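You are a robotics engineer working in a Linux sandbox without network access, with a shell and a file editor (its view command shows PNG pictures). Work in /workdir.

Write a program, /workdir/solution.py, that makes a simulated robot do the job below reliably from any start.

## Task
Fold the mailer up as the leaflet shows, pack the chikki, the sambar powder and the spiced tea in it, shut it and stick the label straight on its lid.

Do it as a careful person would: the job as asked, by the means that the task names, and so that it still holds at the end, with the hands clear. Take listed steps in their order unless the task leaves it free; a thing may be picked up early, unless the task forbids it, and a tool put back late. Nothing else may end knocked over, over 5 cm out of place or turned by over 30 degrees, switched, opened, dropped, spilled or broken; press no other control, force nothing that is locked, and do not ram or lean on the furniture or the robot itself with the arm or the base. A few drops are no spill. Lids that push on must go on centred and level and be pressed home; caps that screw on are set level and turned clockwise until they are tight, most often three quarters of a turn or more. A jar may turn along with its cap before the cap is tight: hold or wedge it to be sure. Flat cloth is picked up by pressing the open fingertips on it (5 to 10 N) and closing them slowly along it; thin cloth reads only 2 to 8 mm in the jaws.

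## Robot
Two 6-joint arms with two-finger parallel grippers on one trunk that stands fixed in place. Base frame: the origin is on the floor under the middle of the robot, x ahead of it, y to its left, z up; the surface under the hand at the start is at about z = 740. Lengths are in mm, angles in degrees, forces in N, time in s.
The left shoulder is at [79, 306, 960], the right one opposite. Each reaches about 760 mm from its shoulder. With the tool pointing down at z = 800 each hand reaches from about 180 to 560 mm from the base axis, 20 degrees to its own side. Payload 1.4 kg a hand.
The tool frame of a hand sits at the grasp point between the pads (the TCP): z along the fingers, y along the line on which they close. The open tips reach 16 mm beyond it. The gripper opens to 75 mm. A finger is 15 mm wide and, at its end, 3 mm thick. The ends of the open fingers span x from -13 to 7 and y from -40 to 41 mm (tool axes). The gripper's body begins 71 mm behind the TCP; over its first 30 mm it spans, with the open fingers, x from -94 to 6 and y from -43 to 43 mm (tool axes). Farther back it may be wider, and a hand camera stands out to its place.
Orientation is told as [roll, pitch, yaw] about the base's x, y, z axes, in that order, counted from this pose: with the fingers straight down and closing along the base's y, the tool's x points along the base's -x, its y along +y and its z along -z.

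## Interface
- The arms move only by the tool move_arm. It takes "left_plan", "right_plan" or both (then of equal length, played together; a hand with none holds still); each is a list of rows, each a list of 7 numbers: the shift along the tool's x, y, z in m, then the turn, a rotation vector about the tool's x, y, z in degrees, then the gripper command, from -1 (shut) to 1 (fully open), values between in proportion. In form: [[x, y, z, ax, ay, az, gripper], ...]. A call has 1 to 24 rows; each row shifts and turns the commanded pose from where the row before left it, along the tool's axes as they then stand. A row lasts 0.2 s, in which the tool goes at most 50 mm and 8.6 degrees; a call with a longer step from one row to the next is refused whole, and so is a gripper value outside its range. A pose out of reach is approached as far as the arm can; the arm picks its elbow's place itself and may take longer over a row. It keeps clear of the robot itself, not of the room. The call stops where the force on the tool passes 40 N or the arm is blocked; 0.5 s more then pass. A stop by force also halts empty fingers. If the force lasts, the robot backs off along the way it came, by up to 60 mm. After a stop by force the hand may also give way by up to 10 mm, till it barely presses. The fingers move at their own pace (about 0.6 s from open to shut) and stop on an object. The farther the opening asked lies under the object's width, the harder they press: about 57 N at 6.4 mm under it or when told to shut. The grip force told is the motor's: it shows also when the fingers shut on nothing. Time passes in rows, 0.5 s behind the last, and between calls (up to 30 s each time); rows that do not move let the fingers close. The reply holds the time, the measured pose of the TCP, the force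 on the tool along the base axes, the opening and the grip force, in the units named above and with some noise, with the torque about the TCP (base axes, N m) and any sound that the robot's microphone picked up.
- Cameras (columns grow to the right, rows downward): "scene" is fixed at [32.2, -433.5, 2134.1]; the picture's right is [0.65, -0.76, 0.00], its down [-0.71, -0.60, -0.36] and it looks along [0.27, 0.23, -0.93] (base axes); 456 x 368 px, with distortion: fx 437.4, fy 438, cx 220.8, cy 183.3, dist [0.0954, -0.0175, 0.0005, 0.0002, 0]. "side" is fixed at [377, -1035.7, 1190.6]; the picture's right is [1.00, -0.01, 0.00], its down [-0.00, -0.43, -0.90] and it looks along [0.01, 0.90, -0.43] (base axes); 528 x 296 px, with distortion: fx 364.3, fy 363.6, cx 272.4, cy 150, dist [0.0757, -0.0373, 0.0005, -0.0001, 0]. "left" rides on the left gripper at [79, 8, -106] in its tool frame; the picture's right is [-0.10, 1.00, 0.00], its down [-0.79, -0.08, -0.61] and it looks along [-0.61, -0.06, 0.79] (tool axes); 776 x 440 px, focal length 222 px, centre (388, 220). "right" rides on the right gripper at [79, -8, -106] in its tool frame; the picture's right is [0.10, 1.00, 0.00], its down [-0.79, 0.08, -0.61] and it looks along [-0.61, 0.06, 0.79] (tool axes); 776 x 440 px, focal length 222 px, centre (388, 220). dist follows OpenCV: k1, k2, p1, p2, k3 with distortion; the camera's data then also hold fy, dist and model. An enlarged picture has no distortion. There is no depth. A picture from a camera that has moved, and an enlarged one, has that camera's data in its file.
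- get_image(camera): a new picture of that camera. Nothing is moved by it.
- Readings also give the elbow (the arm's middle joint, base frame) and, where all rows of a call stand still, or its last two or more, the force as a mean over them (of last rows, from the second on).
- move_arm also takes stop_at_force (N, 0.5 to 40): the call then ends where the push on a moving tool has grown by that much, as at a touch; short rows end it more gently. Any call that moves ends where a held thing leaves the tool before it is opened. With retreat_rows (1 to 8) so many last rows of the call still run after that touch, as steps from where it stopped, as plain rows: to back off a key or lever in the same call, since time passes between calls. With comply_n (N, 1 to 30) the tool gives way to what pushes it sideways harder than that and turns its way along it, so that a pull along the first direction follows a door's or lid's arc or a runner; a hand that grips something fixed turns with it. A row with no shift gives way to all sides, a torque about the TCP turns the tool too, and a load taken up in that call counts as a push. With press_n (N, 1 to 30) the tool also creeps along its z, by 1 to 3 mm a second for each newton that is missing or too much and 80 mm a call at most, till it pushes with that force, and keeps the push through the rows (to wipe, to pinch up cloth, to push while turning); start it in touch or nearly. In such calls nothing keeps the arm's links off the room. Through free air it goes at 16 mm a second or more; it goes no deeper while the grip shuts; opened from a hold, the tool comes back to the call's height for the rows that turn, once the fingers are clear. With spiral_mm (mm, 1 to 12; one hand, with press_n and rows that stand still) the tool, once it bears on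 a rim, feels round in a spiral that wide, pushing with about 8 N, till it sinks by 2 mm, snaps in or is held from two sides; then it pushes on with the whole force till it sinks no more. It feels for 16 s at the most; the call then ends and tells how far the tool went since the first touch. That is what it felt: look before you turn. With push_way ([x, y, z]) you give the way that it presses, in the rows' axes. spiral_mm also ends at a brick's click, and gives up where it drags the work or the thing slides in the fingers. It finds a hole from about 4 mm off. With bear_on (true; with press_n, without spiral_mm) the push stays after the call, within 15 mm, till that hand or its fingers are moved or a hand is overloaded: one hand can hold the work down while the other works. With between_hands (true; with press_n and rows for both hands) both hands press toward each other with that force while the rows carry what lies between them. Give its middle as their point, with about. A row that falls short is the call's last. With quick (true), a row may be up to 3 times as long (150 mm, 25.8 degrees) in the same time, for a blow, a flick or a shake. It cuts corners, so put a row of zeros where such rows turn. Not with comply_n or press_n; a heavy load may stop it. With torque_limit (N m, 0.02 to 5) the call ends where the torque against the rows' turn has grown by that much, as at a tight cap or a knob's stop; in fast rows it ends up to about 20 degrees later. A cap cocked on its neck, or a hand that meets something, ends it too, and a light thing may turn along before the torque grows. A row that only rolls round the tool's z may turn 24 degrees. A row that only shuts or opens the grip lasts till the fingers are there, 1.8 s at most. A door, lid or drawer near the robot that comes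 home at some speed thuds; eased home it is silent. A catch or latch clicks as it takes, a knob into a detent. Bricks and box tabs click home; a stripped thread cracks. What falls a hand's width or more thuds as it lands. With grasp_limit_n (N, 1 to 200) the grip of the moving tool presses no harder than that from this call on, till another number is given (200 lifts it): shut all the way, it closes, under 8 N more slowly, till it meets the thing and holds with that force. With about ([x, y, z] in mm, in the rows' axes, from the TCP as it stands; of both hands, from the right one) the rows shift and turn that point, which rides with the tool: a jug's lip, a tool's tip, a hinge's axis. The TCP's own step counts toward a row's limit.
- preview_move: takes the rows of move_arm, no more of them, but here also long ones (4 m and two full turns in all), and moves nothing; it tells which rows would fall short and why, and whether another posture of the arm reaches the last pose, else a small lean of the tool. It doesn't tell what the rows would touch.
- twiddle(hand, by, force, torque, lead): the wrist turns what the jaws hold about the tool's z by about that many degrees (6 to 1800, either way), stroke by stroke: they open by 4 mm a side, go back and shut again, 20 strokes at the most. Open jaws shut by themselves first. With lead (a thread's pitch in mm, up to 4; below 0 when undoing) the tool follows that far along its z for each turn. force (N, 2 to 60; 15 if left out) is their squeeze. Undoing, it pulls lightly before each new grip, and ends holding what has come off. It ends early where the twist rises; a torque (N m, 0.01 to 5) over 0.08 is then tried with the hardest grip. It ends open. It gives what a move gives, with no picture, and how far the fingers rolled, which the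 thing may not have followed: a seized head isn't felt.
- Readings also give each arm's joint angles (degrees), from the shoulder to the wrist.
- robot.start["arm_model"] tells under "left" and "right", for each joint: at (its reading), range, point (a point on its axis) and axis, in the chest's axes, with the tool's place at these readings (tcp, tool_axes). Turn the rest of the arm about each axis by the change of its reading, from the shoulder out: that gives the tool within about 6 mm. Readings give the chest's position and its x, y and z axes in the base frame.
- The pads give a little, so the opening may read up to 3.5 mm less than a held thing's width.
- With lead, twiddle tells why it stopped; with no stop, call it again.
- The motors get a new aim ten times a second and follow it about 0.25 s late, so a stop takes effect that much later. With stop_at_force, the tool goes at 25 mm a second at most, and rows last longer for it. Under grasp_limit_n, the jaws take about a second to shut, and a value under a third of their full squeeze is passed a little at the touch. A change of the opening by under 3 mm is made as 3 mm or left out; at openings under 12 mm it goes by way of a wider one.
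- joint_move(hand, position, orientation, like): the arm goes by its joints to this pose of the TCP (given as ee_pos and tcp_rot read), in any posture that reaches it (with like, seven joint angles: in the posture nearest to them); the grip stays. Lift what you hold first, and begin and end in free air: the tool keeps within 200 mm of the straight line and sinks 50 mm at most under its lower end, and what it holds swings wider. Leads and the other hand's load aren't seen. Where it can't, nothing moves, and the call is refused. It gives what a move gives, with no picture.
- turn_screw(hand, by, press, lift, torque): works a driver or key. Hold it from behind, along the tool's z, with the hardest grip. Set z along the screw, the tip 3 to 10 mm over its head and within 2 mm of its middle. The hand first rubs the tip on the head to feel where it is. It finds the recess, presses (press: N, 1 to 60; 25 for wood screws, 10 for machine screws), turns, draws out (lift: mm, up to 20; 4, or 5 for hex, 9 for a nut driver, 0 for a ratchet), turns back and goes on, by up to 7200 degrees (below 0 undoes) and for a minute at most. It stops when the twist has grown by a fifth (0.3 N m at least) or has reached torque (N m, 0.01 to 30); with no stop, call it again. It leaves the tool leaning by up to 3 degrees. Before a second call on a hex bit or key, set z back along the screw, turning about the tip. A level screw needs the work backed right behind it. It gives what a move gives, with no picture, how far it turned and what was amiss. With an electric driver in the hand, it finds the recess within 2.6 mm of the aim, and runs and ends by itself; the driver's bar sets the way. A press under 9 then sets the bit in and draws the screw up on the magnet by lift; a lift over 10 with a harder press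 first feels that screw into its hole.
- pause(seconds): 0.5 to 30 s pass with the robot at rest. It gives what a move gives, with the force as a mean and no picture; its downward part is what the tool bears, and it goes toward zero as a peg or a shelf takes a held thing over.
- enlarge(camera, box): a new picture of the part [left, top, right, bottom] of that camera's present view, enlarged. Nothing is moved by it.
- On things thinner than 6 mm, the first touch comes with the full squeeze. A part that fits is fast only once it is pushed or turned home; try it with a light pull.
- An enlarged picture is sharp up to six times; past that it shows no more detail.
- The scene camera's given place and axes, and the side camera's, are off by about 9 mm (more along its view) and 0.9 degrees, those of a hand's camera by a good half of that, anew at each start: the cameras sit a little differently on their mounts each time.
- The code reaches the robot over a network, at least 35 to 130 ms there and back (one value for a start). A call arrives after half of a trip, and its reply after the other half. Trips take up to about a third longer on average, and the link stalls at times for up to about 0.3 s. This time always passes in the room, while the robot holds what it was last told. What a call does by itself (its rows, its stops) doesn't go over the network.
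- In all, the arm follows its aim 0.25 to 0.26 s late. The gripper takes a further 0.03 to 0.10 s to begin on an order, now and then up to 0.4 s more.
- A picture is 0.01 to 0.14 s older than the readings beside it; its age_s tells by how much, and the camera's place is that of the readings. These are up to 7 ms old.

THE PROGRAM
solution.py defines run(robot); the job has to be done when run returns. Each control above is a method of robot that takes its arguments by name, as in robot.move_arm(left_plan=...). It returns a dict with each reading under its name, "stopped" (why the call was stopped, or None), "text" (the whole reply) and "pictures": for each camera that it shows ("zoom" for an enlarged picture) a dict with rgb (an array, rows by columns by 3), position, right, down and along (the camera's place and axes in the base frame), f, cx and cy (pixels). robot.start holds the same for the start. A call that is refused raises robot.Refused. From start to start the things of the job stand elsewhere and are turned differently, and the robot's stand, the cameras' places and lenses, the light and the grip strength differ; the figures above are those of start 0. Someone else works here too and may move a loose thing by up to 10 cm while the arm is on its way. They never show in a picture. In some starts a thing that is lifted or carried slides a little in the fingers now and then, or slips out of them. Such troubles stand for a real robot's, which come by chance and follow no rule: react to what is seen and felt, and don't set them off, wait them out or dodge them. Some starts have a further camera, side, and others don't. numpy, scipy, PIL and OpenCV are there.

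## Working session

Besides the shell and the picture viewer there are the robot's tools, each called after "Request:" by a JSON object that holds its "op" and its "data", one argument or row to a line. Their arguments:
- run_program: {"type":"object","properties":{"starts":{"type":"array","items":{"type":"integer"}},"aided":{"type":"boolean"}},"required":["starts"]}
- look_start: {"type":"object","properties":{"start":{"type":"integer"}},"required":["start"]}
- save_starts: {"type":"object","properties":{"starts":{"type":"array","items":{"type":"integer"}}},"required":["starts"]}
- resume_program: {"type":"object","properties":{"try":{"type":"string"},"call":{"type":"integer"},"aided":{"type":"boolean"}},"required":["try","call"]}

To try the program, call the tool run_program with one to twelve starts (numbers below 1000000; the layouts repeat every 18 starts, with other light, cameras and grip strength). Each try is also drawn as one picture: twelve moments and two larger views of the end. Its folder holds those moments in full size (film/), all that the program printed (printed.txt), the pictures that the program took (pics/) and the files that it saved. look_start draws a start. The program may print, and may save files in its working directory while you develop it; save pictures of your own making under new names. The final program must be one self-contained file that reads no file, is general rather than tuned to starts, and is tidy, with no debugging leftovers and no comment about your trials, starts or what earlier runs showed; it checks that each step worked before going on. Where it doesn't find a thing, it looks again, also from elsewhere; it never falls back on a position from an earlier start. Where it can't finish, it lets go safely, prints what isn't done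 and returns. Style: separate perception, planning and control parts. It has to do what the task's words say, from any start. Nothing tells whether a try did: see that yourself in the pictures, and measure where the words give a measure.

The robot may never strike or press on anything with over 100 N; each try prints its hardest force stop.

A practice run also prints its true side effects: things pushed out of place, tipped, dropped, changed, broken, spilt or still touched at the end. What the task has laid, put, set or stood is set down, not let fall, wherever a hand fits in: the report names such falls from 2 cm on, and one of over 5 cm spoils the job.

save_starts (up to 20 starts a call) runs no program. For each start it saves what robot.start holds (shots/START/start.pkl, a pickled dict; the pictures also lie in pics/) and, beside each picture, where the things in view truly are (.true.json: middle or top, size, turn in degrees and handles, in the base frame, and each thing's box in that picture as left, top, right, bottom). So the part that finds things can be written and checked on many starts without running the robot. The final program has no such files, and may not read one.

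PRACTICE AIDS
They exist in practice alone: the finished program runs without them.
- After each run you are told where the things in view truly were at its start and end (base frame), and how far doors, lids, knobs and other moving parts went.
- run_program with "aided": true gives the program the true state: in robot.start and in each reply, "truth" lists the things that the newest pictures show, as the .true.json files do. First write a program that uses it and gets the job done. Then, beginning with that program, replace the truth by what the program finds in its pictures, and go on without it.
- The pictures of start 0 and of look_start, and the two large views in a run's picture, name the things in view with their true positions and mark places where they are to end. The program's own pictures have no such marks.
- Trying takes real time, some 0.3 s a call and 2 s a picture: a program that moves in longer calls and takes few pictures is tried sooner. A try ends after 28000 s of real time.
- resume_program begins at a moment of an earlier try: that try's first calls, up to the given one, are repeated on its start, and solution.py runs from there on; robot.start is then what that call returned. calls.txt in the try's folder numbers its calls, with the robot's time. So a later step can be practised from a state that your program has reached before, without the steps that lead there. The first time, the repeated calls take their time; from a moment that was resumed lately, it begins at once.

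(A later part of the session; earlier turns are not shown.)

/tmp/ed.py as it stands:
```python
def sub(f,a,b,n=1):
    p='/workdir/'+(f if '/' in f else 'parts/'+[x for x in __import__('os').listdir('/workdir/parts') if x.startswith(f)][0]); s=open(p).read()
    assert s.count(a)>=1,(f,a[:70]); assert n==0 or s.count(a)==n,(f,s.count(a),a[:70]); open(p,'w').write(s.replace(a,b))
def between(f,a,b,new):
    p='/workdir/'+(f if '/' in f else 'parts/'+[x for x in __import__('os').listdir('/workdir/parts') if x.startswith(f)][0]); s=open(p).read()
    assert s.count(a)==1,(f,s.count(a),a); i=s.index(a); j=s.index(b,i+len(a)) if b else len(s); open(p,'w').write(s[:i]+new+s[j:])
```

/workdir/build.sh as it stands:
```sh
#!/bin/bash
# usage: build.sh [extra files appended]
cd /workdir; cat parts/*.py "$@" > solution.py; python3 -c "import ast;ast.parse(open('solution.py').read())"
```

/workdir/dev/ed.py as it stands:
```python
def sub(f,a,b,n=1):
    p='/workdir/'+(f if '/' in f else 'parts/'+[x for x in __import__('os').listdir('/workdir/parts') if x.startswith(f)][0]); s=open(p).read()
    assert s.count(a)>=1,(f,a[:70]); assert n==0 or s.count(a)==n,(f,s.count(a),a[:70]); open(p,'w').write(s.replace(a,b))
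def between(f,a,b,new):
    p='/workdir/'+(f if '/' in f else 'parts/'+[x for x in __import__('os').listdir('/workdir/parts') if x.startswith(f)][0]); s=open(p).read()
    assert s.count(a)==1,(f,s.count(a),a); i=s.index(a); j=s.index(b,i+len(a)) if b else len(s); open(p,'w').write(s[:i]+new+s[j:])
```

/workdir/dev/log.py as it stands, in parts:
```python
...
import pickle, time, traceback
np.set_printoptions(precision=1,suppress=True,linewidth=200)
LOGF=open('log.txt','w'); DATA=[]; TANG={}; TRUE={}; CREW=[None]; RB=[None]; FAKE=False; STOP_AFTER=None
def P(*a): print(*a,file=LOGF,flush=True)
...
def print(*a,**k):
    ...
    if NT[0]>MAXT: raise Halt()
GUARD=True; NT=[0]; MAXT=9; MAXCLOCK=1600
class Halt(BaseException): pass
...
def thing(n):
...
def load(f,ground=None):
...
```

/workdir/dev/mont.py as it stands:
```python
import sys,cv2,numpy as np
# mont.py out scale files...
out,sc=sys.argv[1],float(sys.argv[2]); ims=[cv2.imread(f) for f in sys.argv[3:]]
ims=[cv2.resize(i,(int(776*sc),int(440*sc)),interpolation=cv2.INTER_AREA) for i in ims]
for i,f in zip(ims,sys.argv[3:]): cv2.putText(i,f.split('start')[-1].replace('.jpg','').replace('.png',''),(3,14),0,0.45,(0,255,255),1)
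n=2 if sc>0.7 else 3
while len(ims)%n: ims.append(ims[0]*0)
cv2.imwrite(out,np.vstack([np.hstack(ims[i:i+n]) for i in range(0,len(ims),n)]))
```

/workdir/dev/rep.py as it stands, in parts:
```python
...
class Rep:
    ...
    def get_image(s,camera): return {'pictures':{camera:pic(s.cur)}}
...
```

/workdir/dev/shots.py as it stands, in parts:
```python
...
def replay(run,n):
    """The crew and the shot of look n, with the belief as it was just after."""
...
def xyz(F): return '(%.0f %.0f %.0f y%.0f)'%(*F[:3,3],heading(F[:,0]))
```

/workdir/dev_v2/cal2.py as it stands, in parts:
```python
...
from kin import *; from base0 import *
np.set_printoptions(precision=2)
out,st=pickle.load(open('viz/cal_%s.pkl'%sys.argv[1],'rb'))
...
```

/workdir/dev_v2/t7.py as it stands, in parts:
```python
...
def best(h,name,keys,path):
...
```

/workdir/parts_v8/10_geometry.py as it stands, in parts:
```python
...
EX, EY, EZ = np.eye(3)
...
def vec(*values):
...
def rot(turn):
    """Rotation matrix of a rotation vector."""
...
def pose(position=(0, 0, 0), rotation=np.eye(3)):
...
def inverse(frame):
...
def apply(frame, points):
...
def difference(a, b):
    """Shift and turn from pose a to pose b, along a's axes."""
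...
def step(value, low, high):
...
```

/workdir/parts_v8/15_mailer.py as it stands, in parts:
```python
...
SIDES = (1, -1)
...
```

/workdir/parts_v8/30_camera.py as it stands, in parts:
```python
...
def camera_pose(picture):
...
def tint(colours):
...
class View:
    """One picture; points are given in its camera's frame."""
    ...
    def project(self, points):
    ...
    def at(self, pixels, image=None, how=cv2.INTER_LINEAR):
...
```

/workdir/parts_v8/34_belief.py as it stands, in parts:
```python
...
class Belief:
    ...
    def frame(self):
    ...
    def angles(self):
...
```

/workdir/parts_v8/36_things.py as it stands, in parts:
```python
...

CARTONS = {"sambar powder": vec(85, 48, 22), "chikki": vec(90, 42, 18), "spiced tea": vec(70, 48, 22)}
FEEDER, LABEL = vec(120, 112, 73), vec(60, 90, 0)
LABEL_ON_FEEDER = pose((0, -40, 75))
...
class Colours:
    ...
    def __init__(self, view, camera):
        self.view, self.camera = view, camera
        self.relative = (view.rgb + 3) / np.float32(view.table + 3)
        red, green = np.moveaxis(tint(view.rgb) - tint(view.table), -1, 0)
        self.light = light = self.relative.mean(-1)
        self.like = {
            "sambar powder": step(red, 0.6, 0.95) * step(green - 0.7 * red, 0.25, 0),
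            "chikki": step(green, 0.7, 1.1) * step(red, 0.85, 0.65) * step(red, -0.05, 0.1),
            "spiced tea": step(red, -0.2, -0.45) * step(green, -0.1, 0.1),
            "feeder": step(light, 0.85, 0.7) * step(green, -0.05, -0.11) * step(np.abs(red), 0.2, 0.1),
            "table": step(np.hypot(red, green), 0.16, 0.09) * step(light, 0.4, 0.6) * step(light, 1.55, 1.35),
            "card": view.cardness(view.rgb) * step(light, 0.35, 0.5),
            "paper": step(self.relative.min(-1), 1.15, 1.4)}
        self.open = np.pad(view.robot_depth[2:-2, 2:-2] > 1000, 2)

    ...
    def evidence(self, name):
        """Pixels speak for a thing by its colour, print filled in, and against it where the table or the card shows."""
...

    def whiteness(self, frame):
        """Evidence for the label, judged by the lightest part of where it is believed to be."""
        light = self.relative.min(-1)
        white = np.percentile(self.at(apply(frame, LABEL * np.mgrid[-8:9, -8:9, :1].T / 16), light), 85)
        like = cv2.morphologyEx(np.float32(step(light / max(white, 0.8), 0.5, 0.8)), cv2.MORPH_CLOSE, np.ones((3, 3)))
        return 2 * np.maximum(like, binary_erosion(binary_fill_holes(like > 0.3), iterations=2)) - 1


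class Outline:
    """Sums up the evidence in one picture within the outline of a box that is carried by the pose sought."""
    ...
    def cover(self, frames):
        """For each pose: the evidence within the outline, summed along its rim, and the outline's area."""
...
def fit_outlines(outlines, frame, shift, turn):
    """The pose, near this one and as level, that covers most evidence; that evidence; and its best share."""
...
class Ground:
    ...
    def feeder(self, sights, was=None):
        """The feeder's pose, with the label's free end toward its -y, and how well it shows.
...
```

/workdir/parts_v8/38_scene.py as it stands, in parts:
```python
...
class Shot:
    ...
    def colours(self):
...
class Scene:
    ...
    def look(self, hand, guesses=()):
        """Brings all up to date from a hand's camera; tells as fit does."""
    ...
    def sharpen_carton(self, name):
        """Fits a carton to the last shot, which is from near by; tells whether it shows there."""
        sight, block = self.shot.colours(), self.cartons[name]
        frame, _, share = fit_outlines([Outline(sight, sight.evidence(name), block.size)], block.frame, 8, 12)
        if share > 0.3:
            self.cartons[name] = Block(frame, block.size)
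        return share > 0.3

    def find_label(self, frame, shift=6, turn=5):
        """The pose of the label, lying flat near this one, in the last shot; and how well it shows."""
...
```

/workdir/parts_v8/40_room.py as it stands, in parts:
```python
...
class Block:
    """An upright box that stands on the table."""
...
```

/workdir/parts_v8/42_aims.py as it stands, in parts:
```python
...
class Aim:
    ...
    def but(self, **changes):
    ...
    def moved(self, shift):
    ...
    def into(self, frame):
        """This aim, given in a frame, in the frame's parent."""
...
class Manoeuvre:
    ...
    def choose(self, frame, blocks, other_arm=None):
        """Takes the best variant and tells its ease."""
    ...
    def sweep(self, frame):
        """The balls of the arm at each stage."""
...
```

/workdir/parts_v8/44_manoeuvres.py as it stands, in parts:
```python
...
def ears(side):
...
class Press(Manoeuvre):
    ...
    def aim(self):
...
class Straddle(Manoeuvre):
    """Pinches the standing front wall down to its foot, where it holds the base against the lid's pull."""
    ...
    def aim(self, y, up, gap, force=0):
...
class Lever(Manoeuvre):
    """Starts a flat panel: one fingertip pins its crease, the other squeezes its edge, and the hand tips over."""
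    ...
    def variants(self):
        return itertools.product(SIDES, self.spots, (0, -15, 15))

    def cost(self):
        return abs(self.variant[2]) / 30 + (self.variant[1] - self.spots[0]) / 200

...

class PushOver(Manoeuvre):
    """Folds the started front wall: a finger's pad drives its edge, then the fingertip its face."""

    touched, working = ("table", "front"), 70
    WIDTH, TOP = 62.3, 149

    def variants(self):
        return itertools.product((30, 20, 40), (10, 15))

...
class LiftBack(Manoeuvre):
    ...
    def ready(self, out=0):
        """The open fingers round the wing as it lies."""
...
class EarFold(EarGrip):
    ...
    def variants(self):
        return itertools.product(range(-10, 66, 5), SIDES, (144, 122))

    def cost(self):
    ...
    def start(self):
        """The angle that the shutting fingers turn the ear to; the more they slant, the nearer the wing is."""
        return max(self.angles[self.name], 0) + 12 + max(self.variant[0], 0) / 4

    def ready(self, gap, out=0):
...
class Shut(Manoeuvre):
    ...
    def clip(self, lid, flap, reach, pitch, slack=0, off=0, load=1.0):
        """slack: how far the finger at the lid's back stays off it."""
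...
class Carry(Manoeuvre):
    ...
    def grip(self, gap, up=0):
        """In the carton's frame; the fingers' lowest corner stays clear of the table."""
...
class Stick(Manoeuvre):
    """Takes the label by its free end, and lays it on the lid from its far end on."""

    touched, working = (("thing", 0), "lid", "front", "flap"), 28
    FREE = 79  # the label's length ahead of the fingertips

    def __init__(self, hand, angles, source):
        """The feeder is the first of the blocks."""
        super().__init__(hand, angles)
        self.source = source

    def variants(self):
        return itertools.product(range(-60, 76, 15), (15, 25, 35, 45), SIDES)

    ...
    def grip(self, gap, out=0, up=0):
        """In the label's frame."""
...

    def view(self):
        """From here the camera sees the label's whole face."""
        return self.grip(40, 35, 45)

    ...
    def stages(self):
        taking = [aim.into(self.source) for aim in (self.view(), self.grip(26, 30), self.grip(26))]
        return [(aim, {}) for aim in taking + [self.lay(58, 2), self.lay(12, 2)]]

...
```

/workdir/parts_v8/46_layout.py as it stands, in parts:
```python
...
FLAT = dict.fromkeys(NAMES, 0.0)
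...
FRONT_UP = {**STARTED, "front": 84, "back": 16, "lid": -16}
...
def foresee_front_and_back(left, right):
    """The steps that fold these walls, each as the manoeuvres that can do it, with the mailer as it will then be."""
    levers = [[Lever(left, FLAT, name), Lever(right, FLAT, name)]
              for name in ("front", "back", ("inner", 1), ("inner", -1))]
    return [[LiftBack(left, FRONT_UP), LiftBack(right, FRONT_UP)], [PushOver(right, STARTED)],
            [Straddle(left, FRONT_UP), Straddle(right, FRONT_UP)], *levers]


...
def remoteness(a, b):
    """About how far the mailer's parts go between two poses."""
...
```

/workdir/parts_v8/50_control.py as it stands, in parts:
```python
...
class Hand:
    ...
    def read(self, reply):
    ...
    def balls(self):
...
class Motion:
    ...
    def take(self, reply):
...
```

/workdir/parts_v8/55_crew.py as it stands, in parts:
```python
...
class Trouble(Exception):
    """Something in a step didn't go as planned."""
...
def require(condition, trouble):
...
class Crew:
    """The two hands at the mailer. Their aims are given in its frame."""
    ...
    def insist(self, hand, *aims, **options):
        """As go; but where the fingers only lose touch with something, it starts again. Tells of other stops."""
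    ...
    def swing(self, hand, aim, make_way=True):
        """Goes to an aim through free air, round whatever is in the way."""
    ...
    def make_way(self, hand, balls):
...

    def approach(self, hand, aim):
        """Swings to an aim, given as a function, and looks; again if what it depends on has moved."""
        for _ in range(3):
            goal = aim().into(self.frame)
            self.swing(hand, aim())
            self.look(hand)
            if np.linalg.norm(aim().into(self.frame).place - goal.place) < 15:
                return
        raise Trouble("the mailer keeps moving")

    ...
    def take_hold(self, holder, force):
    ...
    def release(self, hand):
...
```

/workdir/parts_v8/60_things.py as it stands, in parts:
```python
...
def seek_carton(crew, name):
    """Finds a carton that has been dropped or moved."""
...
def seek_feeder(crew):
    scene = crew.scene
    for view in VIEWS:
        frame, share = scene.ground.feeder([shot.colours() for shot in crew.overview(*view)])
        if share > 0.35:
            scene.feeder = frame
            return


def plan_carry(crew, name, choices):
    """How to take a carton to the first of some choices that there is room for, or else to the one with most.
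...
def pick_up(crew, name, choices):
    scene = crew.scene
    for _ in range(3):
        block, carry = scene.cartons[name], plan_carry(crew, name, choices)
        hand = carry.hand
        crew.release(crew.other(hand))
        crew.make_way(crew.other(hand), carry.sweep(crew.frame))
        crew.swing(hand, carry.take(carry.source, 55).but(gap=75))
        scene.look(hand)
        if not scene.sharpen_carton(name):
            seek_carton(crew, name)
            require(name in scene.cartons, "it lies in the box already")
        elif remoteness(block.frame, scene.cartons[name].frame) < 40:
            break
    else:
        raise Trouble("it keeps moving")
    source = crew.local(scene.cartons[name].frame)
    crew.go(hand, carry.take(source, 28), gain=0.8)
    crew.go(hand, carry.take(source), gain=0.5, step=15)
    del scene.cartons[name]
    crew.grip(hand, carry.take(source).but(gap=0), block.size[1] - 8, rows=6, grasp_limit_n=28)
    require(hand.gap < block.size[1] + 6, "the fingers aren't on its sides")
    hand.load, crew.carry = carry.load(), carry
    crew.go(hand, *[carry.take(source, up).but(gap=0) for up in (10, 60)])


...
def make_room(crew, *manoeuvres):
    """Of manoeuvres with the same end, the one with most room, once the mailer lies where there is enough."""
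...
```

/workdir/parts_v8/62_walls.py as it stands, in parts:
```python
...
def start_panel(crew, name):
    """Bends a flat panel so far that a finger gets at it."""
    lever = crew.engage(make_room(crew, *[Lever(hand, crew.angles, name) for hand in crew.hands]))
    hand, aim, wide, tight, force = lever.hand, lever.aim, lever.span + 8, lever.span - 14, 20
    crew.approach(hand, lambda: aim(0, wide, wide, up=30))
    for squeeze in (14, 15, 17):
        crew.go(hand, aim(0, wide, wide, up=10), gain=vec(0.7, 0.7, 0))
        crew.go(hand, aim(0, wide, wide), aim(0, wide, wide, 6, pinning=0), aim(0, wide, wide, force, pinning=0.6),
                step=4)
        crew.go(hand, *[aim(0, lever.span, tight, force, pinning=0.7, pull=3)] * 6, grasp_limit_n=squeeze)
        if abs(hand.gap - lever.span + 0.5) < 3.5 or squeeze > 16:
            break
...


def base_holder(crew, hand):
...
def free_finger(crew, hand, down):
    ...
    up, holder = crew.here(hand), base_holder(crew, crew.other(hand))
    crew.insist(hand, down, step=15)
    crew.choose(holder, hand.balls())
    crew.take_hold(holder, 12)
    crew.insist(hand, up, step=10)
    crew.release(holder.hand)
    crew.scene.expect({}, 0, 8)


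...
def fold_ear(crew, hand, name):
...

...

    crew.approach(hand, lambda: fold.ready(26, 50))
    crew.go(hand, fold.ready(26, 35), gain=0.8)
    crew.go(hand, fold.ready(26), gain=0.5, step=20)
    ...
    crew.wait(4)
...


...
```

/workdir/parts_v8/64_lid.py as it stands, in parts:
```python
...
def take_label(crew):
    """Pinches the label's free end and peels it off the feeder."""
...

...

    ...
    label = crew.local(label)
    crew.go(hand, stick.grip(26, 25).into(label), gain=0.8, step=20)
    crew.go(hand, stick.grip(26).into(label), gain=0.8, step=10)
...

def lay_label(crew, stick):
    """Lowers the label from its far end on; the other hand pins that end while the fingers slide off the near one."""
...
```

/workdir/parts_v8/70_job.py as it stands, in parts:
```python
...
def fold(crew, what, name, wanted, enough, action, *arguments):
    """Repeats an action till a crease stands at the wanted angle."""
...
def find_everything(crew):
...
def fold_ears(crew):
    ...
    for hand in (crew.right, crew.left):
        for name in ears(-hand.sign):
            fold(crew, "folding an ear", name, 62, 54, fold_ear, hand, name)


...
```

```bash
cd /workdir; cat > /tmp/e1.py <<'EOF'
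exec(open('dev/ed.py').read())
# back wall: one way only
sub('44','''        return itertools.product(SIDES, self.spots, (0, -15, 15))

    def cost(self):
        return abs(self.variant[2]) / 30''','''        return itertools.product((-1,) if self.name == "back" else SIDES, self.spots, (0, -15, 15))

    def cost(self):
        return abs(self.variant[2]) / 30''')
sub('44','''class PushOver(Manoeuvre):''','''def levers(left, right, angles, name):
    """The ways of starting a panel. The back wall is caught only by its ear, which the left hand holds best."""
    return [Lever(hand, angles, name) for hand in ([left] if name == "back" else [left, right])]


class PushOver(Manoeuvre):''')
sub('46','''    levers = [[Lever(left, FLAT, name), Lever(right, FLAT, name)]
              for name in ("front", "back", ("inner", 1), ("inner", -1))]
''','''    starts = [levers(left, right, FLAT, name) for name in ("front", "back", ("inner", 1), ("inner", -1))]
''')
sub('46','Straddle(right, FRONT_UP)], *levers]','Straddle(right, FRONT_UP)], *starts]')
sub('62','make_room(crew, *[Lever(hand, crew.angles, name) for hand in crew.hands])','make_room(crew, *levers(*crew.hands, crew.angles, name))')
sub('62','''    crew.insist(hand, down, step=15)
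    crew.choose(holder, hand.balls())
    crew.take_hold(holder, 12)
    crew.insist(hand, up, step=10)
''','''    crew.insist(hand, down, step=15)
    hand.hold = base_holder(crew, hand)  # so that it isn't sent out of the other one's way
    crew.choose(holder, hand.balls())
    crew.take_hold(holder, 12)
    hand.hold = None
    crew.insist(hand, up, step=10)
''')
# ears
sub('44','''        return itertools.product(range(-10, 66, 5), SIDES, (144, 122))
''','''        """A front ear that is left standing out is lifted by the rising side wall, and bends the front wall back."""
        return itertools.product(range(-10, 66, 5), SIDES, (144,) if self.wall == "front" else (144, 122))
''')
sub('44','''        return max(self.angles[self.name], 0) + 12 + max(self.variant[0], 0) / 4
''','''        angle = self.angles[self.name]
        return angle + np.clip(12 - angle, 12, 26) + max(self.variant[0], 0) / 4
''')
sub('55','''    def approach(self, hand, aim):
        """Swings to an aim, given as a function, and looks; again if what it depends on has moved."""
        for _ in range(3):
            goal = aim().into(self.frame)
            self.swing(hand, aim())
            self.look(hand)
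''','''    def approach(self, hand, aim, guesses=()):
        """Swings to an aim, given as a function, and looks; again if what it depends on has moved."""
        for _ in range(3):
            goal = aim().into(self.frame)
            self.swing(hand, aim())
            self.look(hand, guesses)
''')
sub('62','''    crew.approach(hand, lambda: fold.ready(26, 50))
''','''    crew.approach(hand, lambda: fold.ready(26, 50), [{name: angles[name] + off} for off in (-26, -13, 13)])
''')
sub('70','''        for name in ears(-hand.sign):
            fold(crew, "folding an ear", name, 62, 54, fold_ear, hand, name)
''','''        for name, wanted in zip(ears(-hand.sign), (77, 62)):
            fold(crew, "folding an ear", name, wanted, 54, fold_ear, hand, name)
''')
EOF
python3 /tmp/e1.py
cat > /tmp/t1.py <<'EOF'
exec(open('dev/shots.py').read())
for run,n in (('093_start37',360),('093_start44',321)):
    c,s=replay(run,n); sg=s.colours(); name='chikki'; b=c.scene.cartons[name]
    t=c.truth[name]; print(run,xyz(b.frame),t['centre'],t['yaw'])
    like=cv2.morphologyEx(np.float32(sg.like[name]),cv2.MORPH_CLOSE,np.ones((7,7)))
    other=cv2.morphologyEx(np.float32(1-2*np.maximum(sg.like['table'],sg.like['card'])),cv2.MORPH_CLOSE,np.ones((7,7)))
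    for nm,ev in (('col',sg.evidence(name)),('other',other),('paper',sg.evidence(name)*(1-sg.like['paper'])+sg.like['paper'])):
        f,_,sh=fit_outlines([Outline(sg,ev,b.size)],b.frame,8,12); print('  ',nm,xyz(f),'%.2f'%sh)
    cv2.imwrite('viz/gl_%s.png'%run[-2:],np.vstack([np.hstack([np.uint8(np.clip(s.view.rgb,0,255))[...,::-1],cv2.cvtColor(np.uint8((sg.evidence(name)+1)*127),8)]),np.hstack([cv2.cvtColor(np.uint8((other+1)*127),8),cv2.cvtColor(np.uint8(sg.like['paper']*255),8)])]))
EOF
python3 /tmp/t1.py; python3 -c "
import cv2,numpy as np
cv2.imwrite('/workdir/viz/gl.png',cv2.resize(np.vstack([cv2.imread('/workdir/viz/gl_%d.png'%k) for k in (37,44)]),None,fx=0.7,fy=0.7,interpolation=3))"
```

```text
093_start37 (374 -490 740 y-106) [374.0, -493.0, 749.0] -108.0
   col (372 -489 740 y-109) -0.07
   other (374 -488 740 y-106) 0.35
   paper (371 -489 740 y-109) 0.33
093_start44 (395 -484 740 y70) [401.0, -484.0, 749.0] 68.0
   col (394 -487 740 y67) -0.07
   other (396 -483 740 y67) 0.46
   paper (394 -487 740 y68) 0.35
```

View /workdir/viz/gl.png

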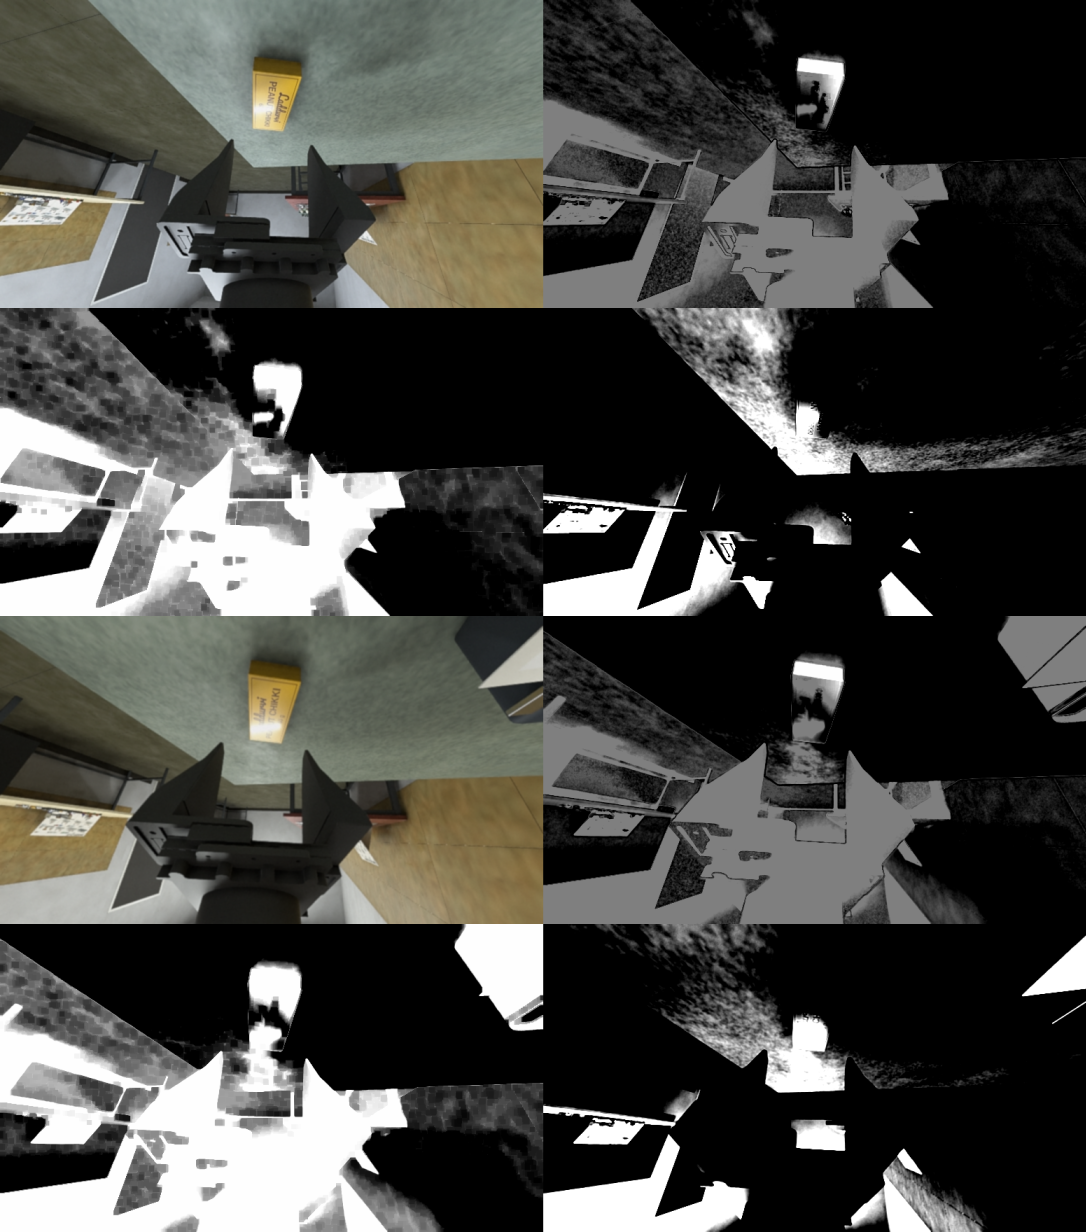

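```bash
cd /workdir; cat > /tmp/t2.py <<'EOF'
exec(open('dev/shots.py').read())
HUES={"sambar powder":(1,0.15),"chikki":(0.3,0.95),"spiced tea":(-0.9,0.4)}
ims=[]
for S in (37,38,40,42,44,46,49,50,53):
    run='093_start%d'%S; L=open(f'runs/{run}/log.txt').read().split('\n'); seen=0
    for i,l in enumerate(L):
        if 'sharpen' in l:
            name=[n for n in CARTONS if n[:6] in l][0]; n=int(re.findall(r'#(\d+)',[x for x in L[:i] if ' look ' in x][-1])[0])
            if 'False' in l:
                seen+=1
                if seen>2: continue
            c,s=replay(run,n); sg=s.colours()
            x,y,yaw=map(float,re.findall(r'\((\S+) (\S+) (\S+)\)',l)[0]); F=pose((x,y,c.frame[2,3]),rot(EZ*yaw)); size=CARTONS[name]
            t=tint(s.view.rgb)-tint(s.view.table)
            like=cv2.morphologyEx(np.float32(step(t@vec(*HUES[name]),0.13,0.28)),cv2.MORPH_CLOSE,np.ones((7,7)))
            ev=like-(1-like)*np.maximum(sg.like['table'],0.5)
            f0,_,s0=fit_outlines([Outline(sg,sg.evidence(name),size)],F,8,12)
            f1,_,s1=fit_outlines([Outline(sg,ev,size)],F,8,12)
            a,b=Outline(sg,sg.like[name],size).cover(f1[None])
            print(S,n,name[:6],xyz(f0),'%.2f'%s0,xyz(f1),'%.2f'%s1,'true col %.2f'%(a/b)[0],'diff',difference(f0,f1)[[0,1,5]].round(1))
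EOF
python3 /tmp/t2.py
```

```text
37 24 sambar (590 226 740 y-29) 0.72 (590 226 740 y-30) 1.00 true col 0.68 diff [ 0.5  0.  -0.9]
37 38 sambar (625 181 740 y-31) 0.65 (625 182 740 y-31) 0.99 true col 0.67 diff [-0.4  0.  -0.1]
37 177 sambar (402 308 740 y-179) 0.70 (403 308 740 y180) 1.00 true col 0.63 diff [-0.8  0.1 -1.3]
37 360 chikki (372 -490 739 y-108) -0.07 (373 -489 739 y-107) 0.82 true col 0.28 diff [-1.1  0.5  1.5]
37 366 chikki (374 -488 739 y73) 0.07 (373 -489 739 y73) 0.89 true col 0.34 diff [-1.3  0.5  0.1]
38 25 chikki (416 -282 741 y-39) 0.89 (416 -281 741 y-38) 0.99 true col 0.88 diff [-0.7  0.2  0.2]
38 37 spiced (241 -188 741 y-25) 0.52 (243 -189 741 y-25) 0.72 true col 0.49 diff [ 2.5  0.1 -0.3]
38 192 chikki (391 -371 741 y-11) 0.90 (390 -372 741 y-14) 1.01 true col 0.89 diff [-0.9 -0.6 -2.5]
38 406 chikki (467 -385 741 y-11) 0.94 (466 -386 741 y-11) 1.00 true col 0.91 diff [-0.9 -0.6 -0.5]
38 422 sambar (438 431 741 y80) 0.70 (438 431 741 y79) 0.99 true col 0.69 diff [-0.4 -0.1 -0.7]
38 437 spiced (357 -473 741 y-29) 0.54 (357 -473 741 y-30) 0.73 true col 0.56 diff [ 0.3 -0.2 -1.2]
40 24 sambar (547 394 739 y-80) 0.64 (546 394 739 y-81) 1.00 true col 0.59 diff [-0.2 -1.3 -1.1]
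40 168 sambar (386 408 739 y18) 0.63 (387 408 739 y16) 0.99 true col 0.58 diff [ 0.8 -0.2 -1.5]
40 180 spiced (339 -235 739 y43) 0.65 (338 -236 739 y43) 0.85 true col 0.55 diff [-2.1 -0.3 -0.1]
40 255 chikki (393 -364 738 y47) 0.87 (392 -364 738 y48) 1.00 true col 0.86 diff [-0.9  0.3  1.1]
40 375 chikki (453 -445 738 y-20) 0.93 (452 -444 738 y-18) 0.99 true col 0.88 diff [-1.4  0.4  1.3]
40 390 sambar (366 473 739 y27) 0.68 (365 472 739 y28) 0.99 true col 0.68 diff [-1.2  0.3  0.7]
40 405 spiced (331 -487 738 y-34) 0.64 (330 -486 738 y-33) 0.80 true col 0.62 diff [-0.6  0.3  1. ]
42 24 spiced (572 -145 739 y-110) 0.73 (572 -145 739 y-110) 0.90 true col 0.64 diff [ 0.1  0.  -0.5]
42 156 sambar (278 374 739 y-91) 0.57 (278 377 739 y-90) 0.99 true col 0.56 diff [-2.5 -0.   1. ]
44 132 sambar (379 282 740 y-55) 0.73 (379 283 740 y-55) 0.98 true col 0.63 diff [-0.4  0.2  0. ]
44 321 chikki (394 -487 740 y67) -0.07 (395 -487 740 y69) 0.61 true col 0.22 diff [ 1.  -0.8  2.1]
44 327 chikki (395 -487 740 y67) -0.09 (396 -486 740 y68) 0.58 true col 0.21 diff [ 0.5 -0.7  1.3]
46 163 sambar (371 331 739 y2) 0.52 (372 330 739 y-1) 1.00 true col 0.56 diff [ 0.5 -1.4 -2.9]
46 238 spiced (294 -306 738 y26) 0.87 (293 -306 738 y25) 0.97 true col 0.67 diff [-0.3 -0.1 -0.3]
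46 355 chikki (375 -515 738 y41) 0.94 (375 -516 738 y42) 0.99 true col 0.81 diff [-0.9  0.2  0.8]
46 371 sambar (410 420 738 y15) 0.62 (410 420 738 y14) 0.99 true col 0.66 diff [-0.2 -0.1 -0.2]
46 386 spiced (347 -412 738 y-20) 0.83 (347 -412 738 y-20) 0.96 true col 0.72 diff [-0.1 -0.1 -0.3]
49 24 sambar (549 375 739 y-10) 0.56 (548 375 739 y-9) 0.98 true col 0.57 diff [-0.9  0.3  0.8]
49 171 spiced (414 -188 739 y23) 0.77 (414 -188 739 y23) 0.92 true col 0.61 diff [-0.3 -0.   0.3]
49 366 chikki (461 -403 738 y99) 0.92 (461 -402 738 y100) 1.00 true col 0.80 diff [ 0.9 -0.4  1.4]
49 381 sambar (402 460 738 y26) 0.64 (402 459 738 y25) 0.99 true col 0.66 diff [-0.1 -0.5 -1.2]
49 396 spiced (387 -457 738 y-24) 0.76 (387 -457 738 y-24) 0.93 true col 0.68 diff [0.1 0.1 0.2]
50 25 sambar (358 336 741 y66) 0.78 (357 336 741 y66) 0.99 true col 0.65 diff [-0.5  0.5 -0.2]
50 259 sambar (367 449 743 y27) 0.76 (367 450 743 y26) 1.00 true col 0.66 diff [ 0.2  0.4 -0.8]
50 488 chikki (294 -397 742 y10) 0.93 (294 -397 742 y10) 1.01 true col 0.92 diff [-0.1 -0.2 -0.1]
50 501 chikki (412 -396 743 y-15) 0.93 (411 -396 743 y-15) 1.00 true col 0.90 diff [-1.3 -0.4 -0.2]
50 516 sambar (323 511 742 y38) 0.77 (323 511 742 y37) 0.99 true col 0.73 diff [-0.  -0.  -0.5]
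50 531 spiced (551 -401 742 y165) 0.67 (551 -400 742 y166) 0.80 true col 0.61 diff [ 0.1 -0.5  1.2]
53 24 sambar (430 475 740 y53) 0.53 (431 476 740 y54) 0.99 true col 0.56 diff [1.3 0.3 0.5]
53 426 chikki (307 -380 739 y-13) 0.91 (306 -380 739 y-12) 1.02 true col 0.89 diff [-0.3 -0.2  0.7]
53 438 chikki (399 -298 739 y0) 0.93 (399 -298 739 y1) 0.99 true col 0.89 diff [-0.7 -0.1  0.2]
53 453 sambar (339 500 739 y36) 0.60 (338 500 739 y36) 0.99 true col 0.65 diff [-0.9  0.2  0.3]
53 468 spiced (509 -346 740 y79) 0.79 (509 -346 740 y78) 0.90 true col 0.70 diff [ 0.4 -0.  -0.3]
```

```bash
cd /workdir; cat > /tmp/e2.py <<'EOF'
exec(open('dev/ed.py').read())
sub('36','''FEEDER, LABEL = vec''','''HUES = {"sambar powder": vec(1, 0.15), "chikki": vec(0.3, 0.95), "spiced tea": vec(-0.9, 0.4)}
FEEDER, LABEL = vec''')
sub('36','''        red, green = np.moveaxis(tint(view.rgb) - tint(view.table), -1, 0)
''','''        self.tint = tint(view.rgb) - tint(view.table)
        red, green = np.moveaxis(self.tint, -1, 0)
''')
sub('36','''    def whiteness(self, frame):''','''    def pale_evidence(self, name):
        """Likewise for a carton whose colour is washed out by glare: a trace of its hue is enough."""
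        like = cv2.morphologyEx(np.float32(step(self.tint @ HUES[name], 0.13, 0.28)), cv2.MORPH_CLOSE, np.ones((7, 7)))
        return like - (1 - like) * np.maximum(self.like["table"], 0.5)

    def whiteness(self, frame):''')
sub('38','''        if share > 0.3:
            self.cartons[name] = Block(frame, block.size)
        return share > 0.3
''','''        if share < 0.45:
            frame, _, share = fit_outlines([Outline(sight, sight.pale_evidence(name), block.size)], block.frame, 8, 12)
            coloured, area = Outline(sight, sight.like[name], block.size).cover(frame[None])
            if share < 0.45 or coloured < 0.1 * area:
                return False
        self.cartons[name] = Block(frame, block.size)
        return True
''')
between('60','''    scene = crew.scene
    for _ in range(3):
        block, carry''','''    else:
        raise Trouble("it keeps moving")''','''    scene, confirmed = crew.scene, False
    for _ in range(3):
        block, carry = scene.cartons[name], plan_carry(crew, name, choices)
        hand = carry.hand
        crew.release(crew.other(hand))
        crew.make_way(crew.other(hand), carry.sweep(crew.frame))
        crew.swing(hand, carry.take(carry.source, 55).but(gap=75))
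        scene.look(hand)
        if not scene.sharpen_carton(name) and not confirmed:
            seek_carton(crew, name)
            require(name in scene.cartons, "it lies in the box already")
            confirmed = np.linalg.norm((scene.cartons[name].frame - block.frame)[:3, 3]) < 20
        elif remoteness(block.frame, scene.cartons[name].frame) < 40:
            break
''')
EOF
python3 /tmp/e2.py
cat > /tmp/t3.py <<'EOF'
exec(open('dev/shots.py').read())
ims=[]
for S in (38,40,46,49,50,53):
    run='093_start%d'%S; L=open(f'runs/{run}/log.txt').read().split('\n'); seen=0
    for i,l in enumerate(L):
        if l.startswith('    label '):
            n=int(re.findall(r'#(\d+)',[x for x in L[:i] if ' look ' in x][-1])[0])
            c,s=replay(run,n); sg=s.colours()
            x,y,yaw=map(float,re.findall(r'\((\S+) (\S+) (\S+)\)',l)[0]); z=c.frame[2,3]+(66 if seen else 75); F=pose((x,y,z),rot(EZ*yaw)); seen+=1
            pts=apply(F,LABEL*np.mgrid[-7:8,-7:8,:1].T/16)
            out=apply(F,np.array([(sx*40,y,0) for sx in SIDES for y in range(-30,31,5)]))
            print(S,n,l[:40],'in',np.percentile(sg.at(pts,sg.relative.min(-1)),(15,50,85)).round(2),'card %.2f'%sg.at(pts,sg.like['card']).mean(),'tint',[round(float(np.median(sg.at(pts,sg.tint[...,k]))),2) for k in (0,1)],'out',np.percentile(sg.at(out,sg.relative.min(-1)),(15,50,85)).round(2),[round(float(np.median(sg.at(out,sg.tint[...,k]))),2) for k in (0,1)])
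            cv2.imwrite('viz/lb_start%d_%d.jpg'%(S,n),np.uint8(np.clip(s.view.rgb,0,255))[...,::-1])
EOF
sed -i 's/precision=1/precision=2/' /tmp/t3.py; python3 - <<'EOF'
import numpy as np
exec(open('/tmp/t3.py').read().replace("ims=[]","np.set_printoptions(precision=2)"))
EOF
python3 dev/mont.py viz/lb.png 0.55 viz/lb_start*.jpg
```

```text
38 587     label 0.96 (536 -231 -70) label T(54 in [1.42 1.68 1.82] card 0.00 tint [0.08, -0.07] out [0.47 0.5  0.62] [0.01, -0.15]
38 616     label 1.00 (354 -7 -90) label T(364  in [1.61 1.84 2.04] card 0.00 tint [0.07, -0.08] out [0.   0.7  0.83] [0.28, 0.22]
40 537     label 0.99 (545 -248 -81) label T(55 in [1.48 1.8  1.85] card 0.00 tint [0.06, -0.08] out [0.52 0.58 0.63] [0.01, -0.15]
40 566     label 1.00 (354 42 -91) label T(362  in [1.46 1.73 1.85] card 0.00 tint [0.06, -0.07] out [0.63 0.71 0.81] [0.26, 0.23]
46 511     label 0.95 (545 -317 -75) label T(54 in [1.66 2.14 2.32] card 0.00 tint [0.07, -0.07] out [0.53 0.63 0.73] [0.0, -0.16]
46 540     label 1.00 (305 6 -101) label T(569  in [0.58 0.71 0.88] card 0.54 tint [0.24, 0.17] out [0.48 0.69 0.78] [0.25, 0.2]
49 544     label 0.89 (665 -234 -95) label T(67 in [1.17 1.53 1.6 ] card 0.00 tint [0.09, -0.05] out [0.39 0.5  0.58] [0.0, -0.15]
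49 573     label 1.00 (380 -6 -89) label T(375  in [1.42 1.71 1.72] card 0.00 tint [0.1, -0.06] out [0.   0.73 0.81] [0.25, 0.22]
50 678     label 0.98 (411 -242 -109) label T(4 in [1.36 1.6  1.72] card 0.00 tint [0.08, -0.07] out [0.4  0.5  0.54] [0.01, -0.15]
50 708     label 1.01 (339 -6 -100) label T(349 in [1.43 1.7  1.82] card 0.00 tint [0.07, -0.07] out [0.   0.71 0.75] [0.27, 0.22]
53 618     label 0.97 (500 -128 -120) label T(5 in [1.18 1.49 1.59] card 0.00 tint [0.07, -0.08] out [0.37 0.42 0.45] [0.01, -0.15]
53 647     label 0.99 (366 10 -91) label T(371  in [1.36 1.75 1.93] card 0.00 tint [0.06, -0.09] out [0.   0.73 0.77] [0.27, 0.23]
```

View /workdir/viz/lb.png

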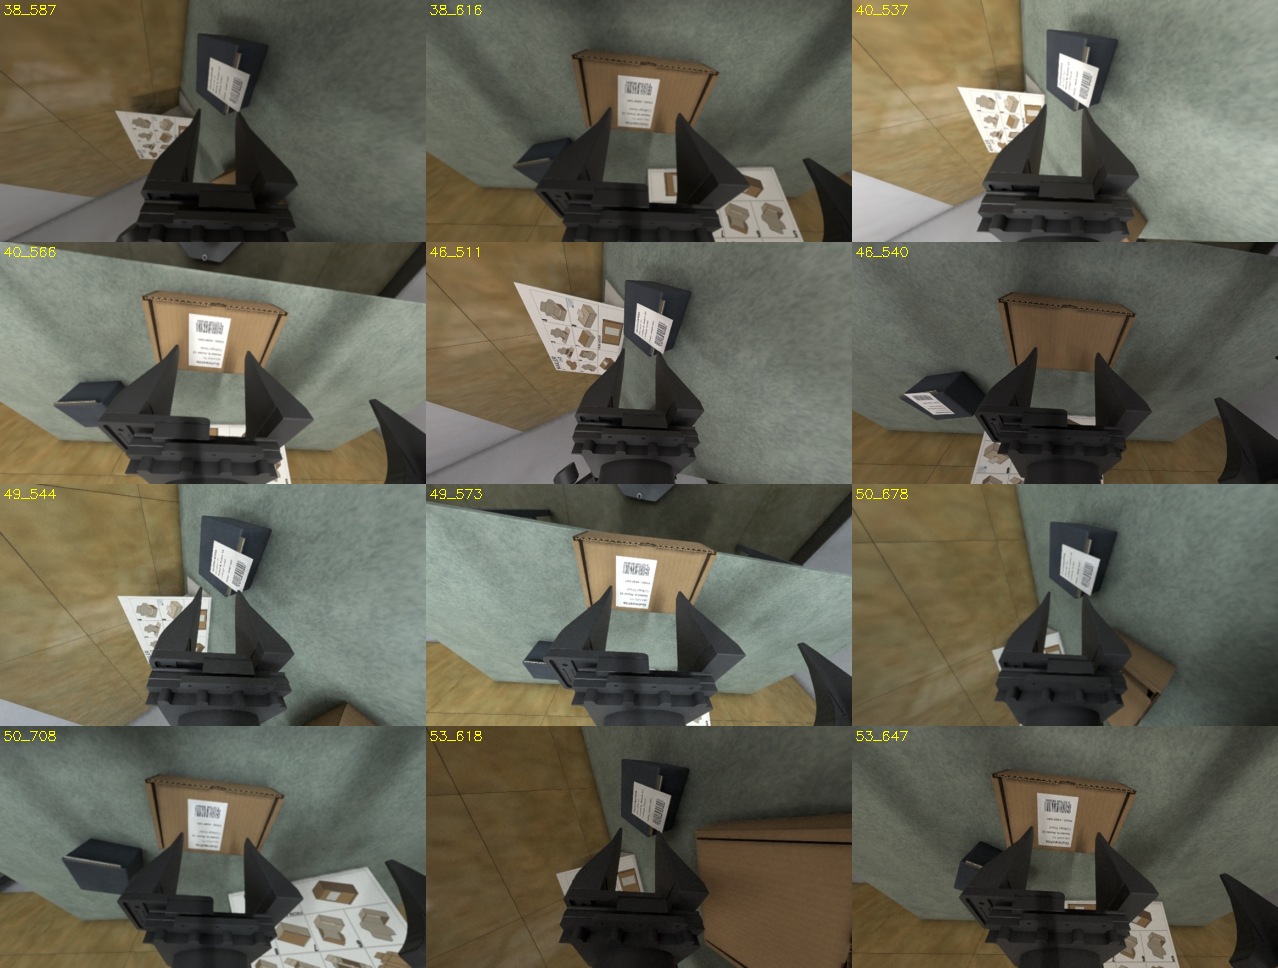

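```bash
cd /workdir; cat > /tmp/e3.py <<'EOF'
exec(open('dev/ed.py').read())
sub('36','max(white, 0.8)','max(white, 1.4)')
sub('44','''    FREE = 79  # the label's length ahead of the fingertips
''','''    FREE, OVERHANG = 76, 30  # the label's length ahead of the fingertips, and beyond the feeder's edge
''')
sub('44','''    def view(self):
        """From here''','''    def clasp(self, gap):
        """The same grip with the free end bent up about the feeder's edge, so that it lies along the fingers."""
        aim, edge = self.grip(gap), EY * (self.OVERHANG - LABEL[1] / 2)
        return aim.but(place=edge + rot(EX * -self.variant[1]) @ (aim.place - edge))

    def view(self):
        """From here''')
sub('44','(self.view(), self.grip(26, 30), self.grip(26))','(self.view(), self.grip(34, 30), self.grip(34))')
between('64','''    crew.go(hand, stick.grip(26, 25).into(label)''','''def lay_label''','''    crew.go(hand, stick.grip(34, 25).into(label), gain=0.8, step=20)
    crew.go(hand, stick.grip(34).into(label), stick.clasp(34).into(label), gain=0.6, step=8)
    crew.insist(hand, *[stick.clasp(0).into(label)] * 5, step=18)
    crew.insist(hand, *[stick.grip(0, 0, up).moved(EY * y).into(label) for up, y in ((25, 7), (45, 14), (70, 14))],
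                step=5)
    scene.look(hand)
    require(scene.find_label(crew.frame @ label, 12, 8)[1] < 0.5, "the label has stayed on the feeder")
    hand.load, crew.stick = stick.load(), stick


''')
EOF
python3 /tmp/e3.py; sed -i 's/^GUARD=True;/GUARD=False;/' dev/log.py
cat > dev/x_go.py <<'EOF'
def _run(robot):
    crew=Crew(robot); find_everything(crew); crew.scene.label_margin=0
    g=Crew.go
    def go(c,h,*a,**k):
        r=g(c,h,*a,**k); n=RB[0].n
        cv2.imwrite('own_%d.jpg'%n,robot.get_image(camera=h.name)['pictures'][h.name]['rgb'][...,::-1])
        if 'side' in robot.start['pictures']:
            p=robot.start['pictures']['side']; v=View(p); x,y=v.project(apply(inverse(camera_pose(p)),(c.scene.feeder@LABEL_ON_FEEDER@pose((0,-40,0)))[:3,3]))
            cv2.imwrite('side_%d.jpg'%n,robot.enlarge(camera='side',box=[int(x-44),int(y-30),int(x+44),int(y+20)])['pictures']['zoom']['rgb'][...,::-1])
        P('      cmd-reading',difference(h.reading,h.command),thing('label')); return r
    Crew.go=go
    take_label(crew)
EOF
./build.sh dev/log.py dev/x_go.py; (python3 dev/dry.py 4 >/dev/null 2>&1; grep '!!!\|END\|CRASH' viz/dry4/log.txt | cut -c1-200)
```

```text
!!! #512 sticking the label on: the label has stayed on the feeder
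!!! #519 sticking the label on: the label has stayed on the feeder
!!! #526 sticking the label on: the label has stayed on the feeder
!!! #528 Failed: sticking the label on. Not done: stick the label straight on the lid.
END #530 t1107 cpu68 E(360 5 -90) front=88/0 back=88/0 lid=90/0 flap=90/0 fe+=90/0 be+=90/0 w+=91/0 o+=90/0 t+=85/0 i+=95/0 fe-=90/0 be-=90/0 w-=91/0 o-=90/0 t-=85/0 i-=95/0    
```

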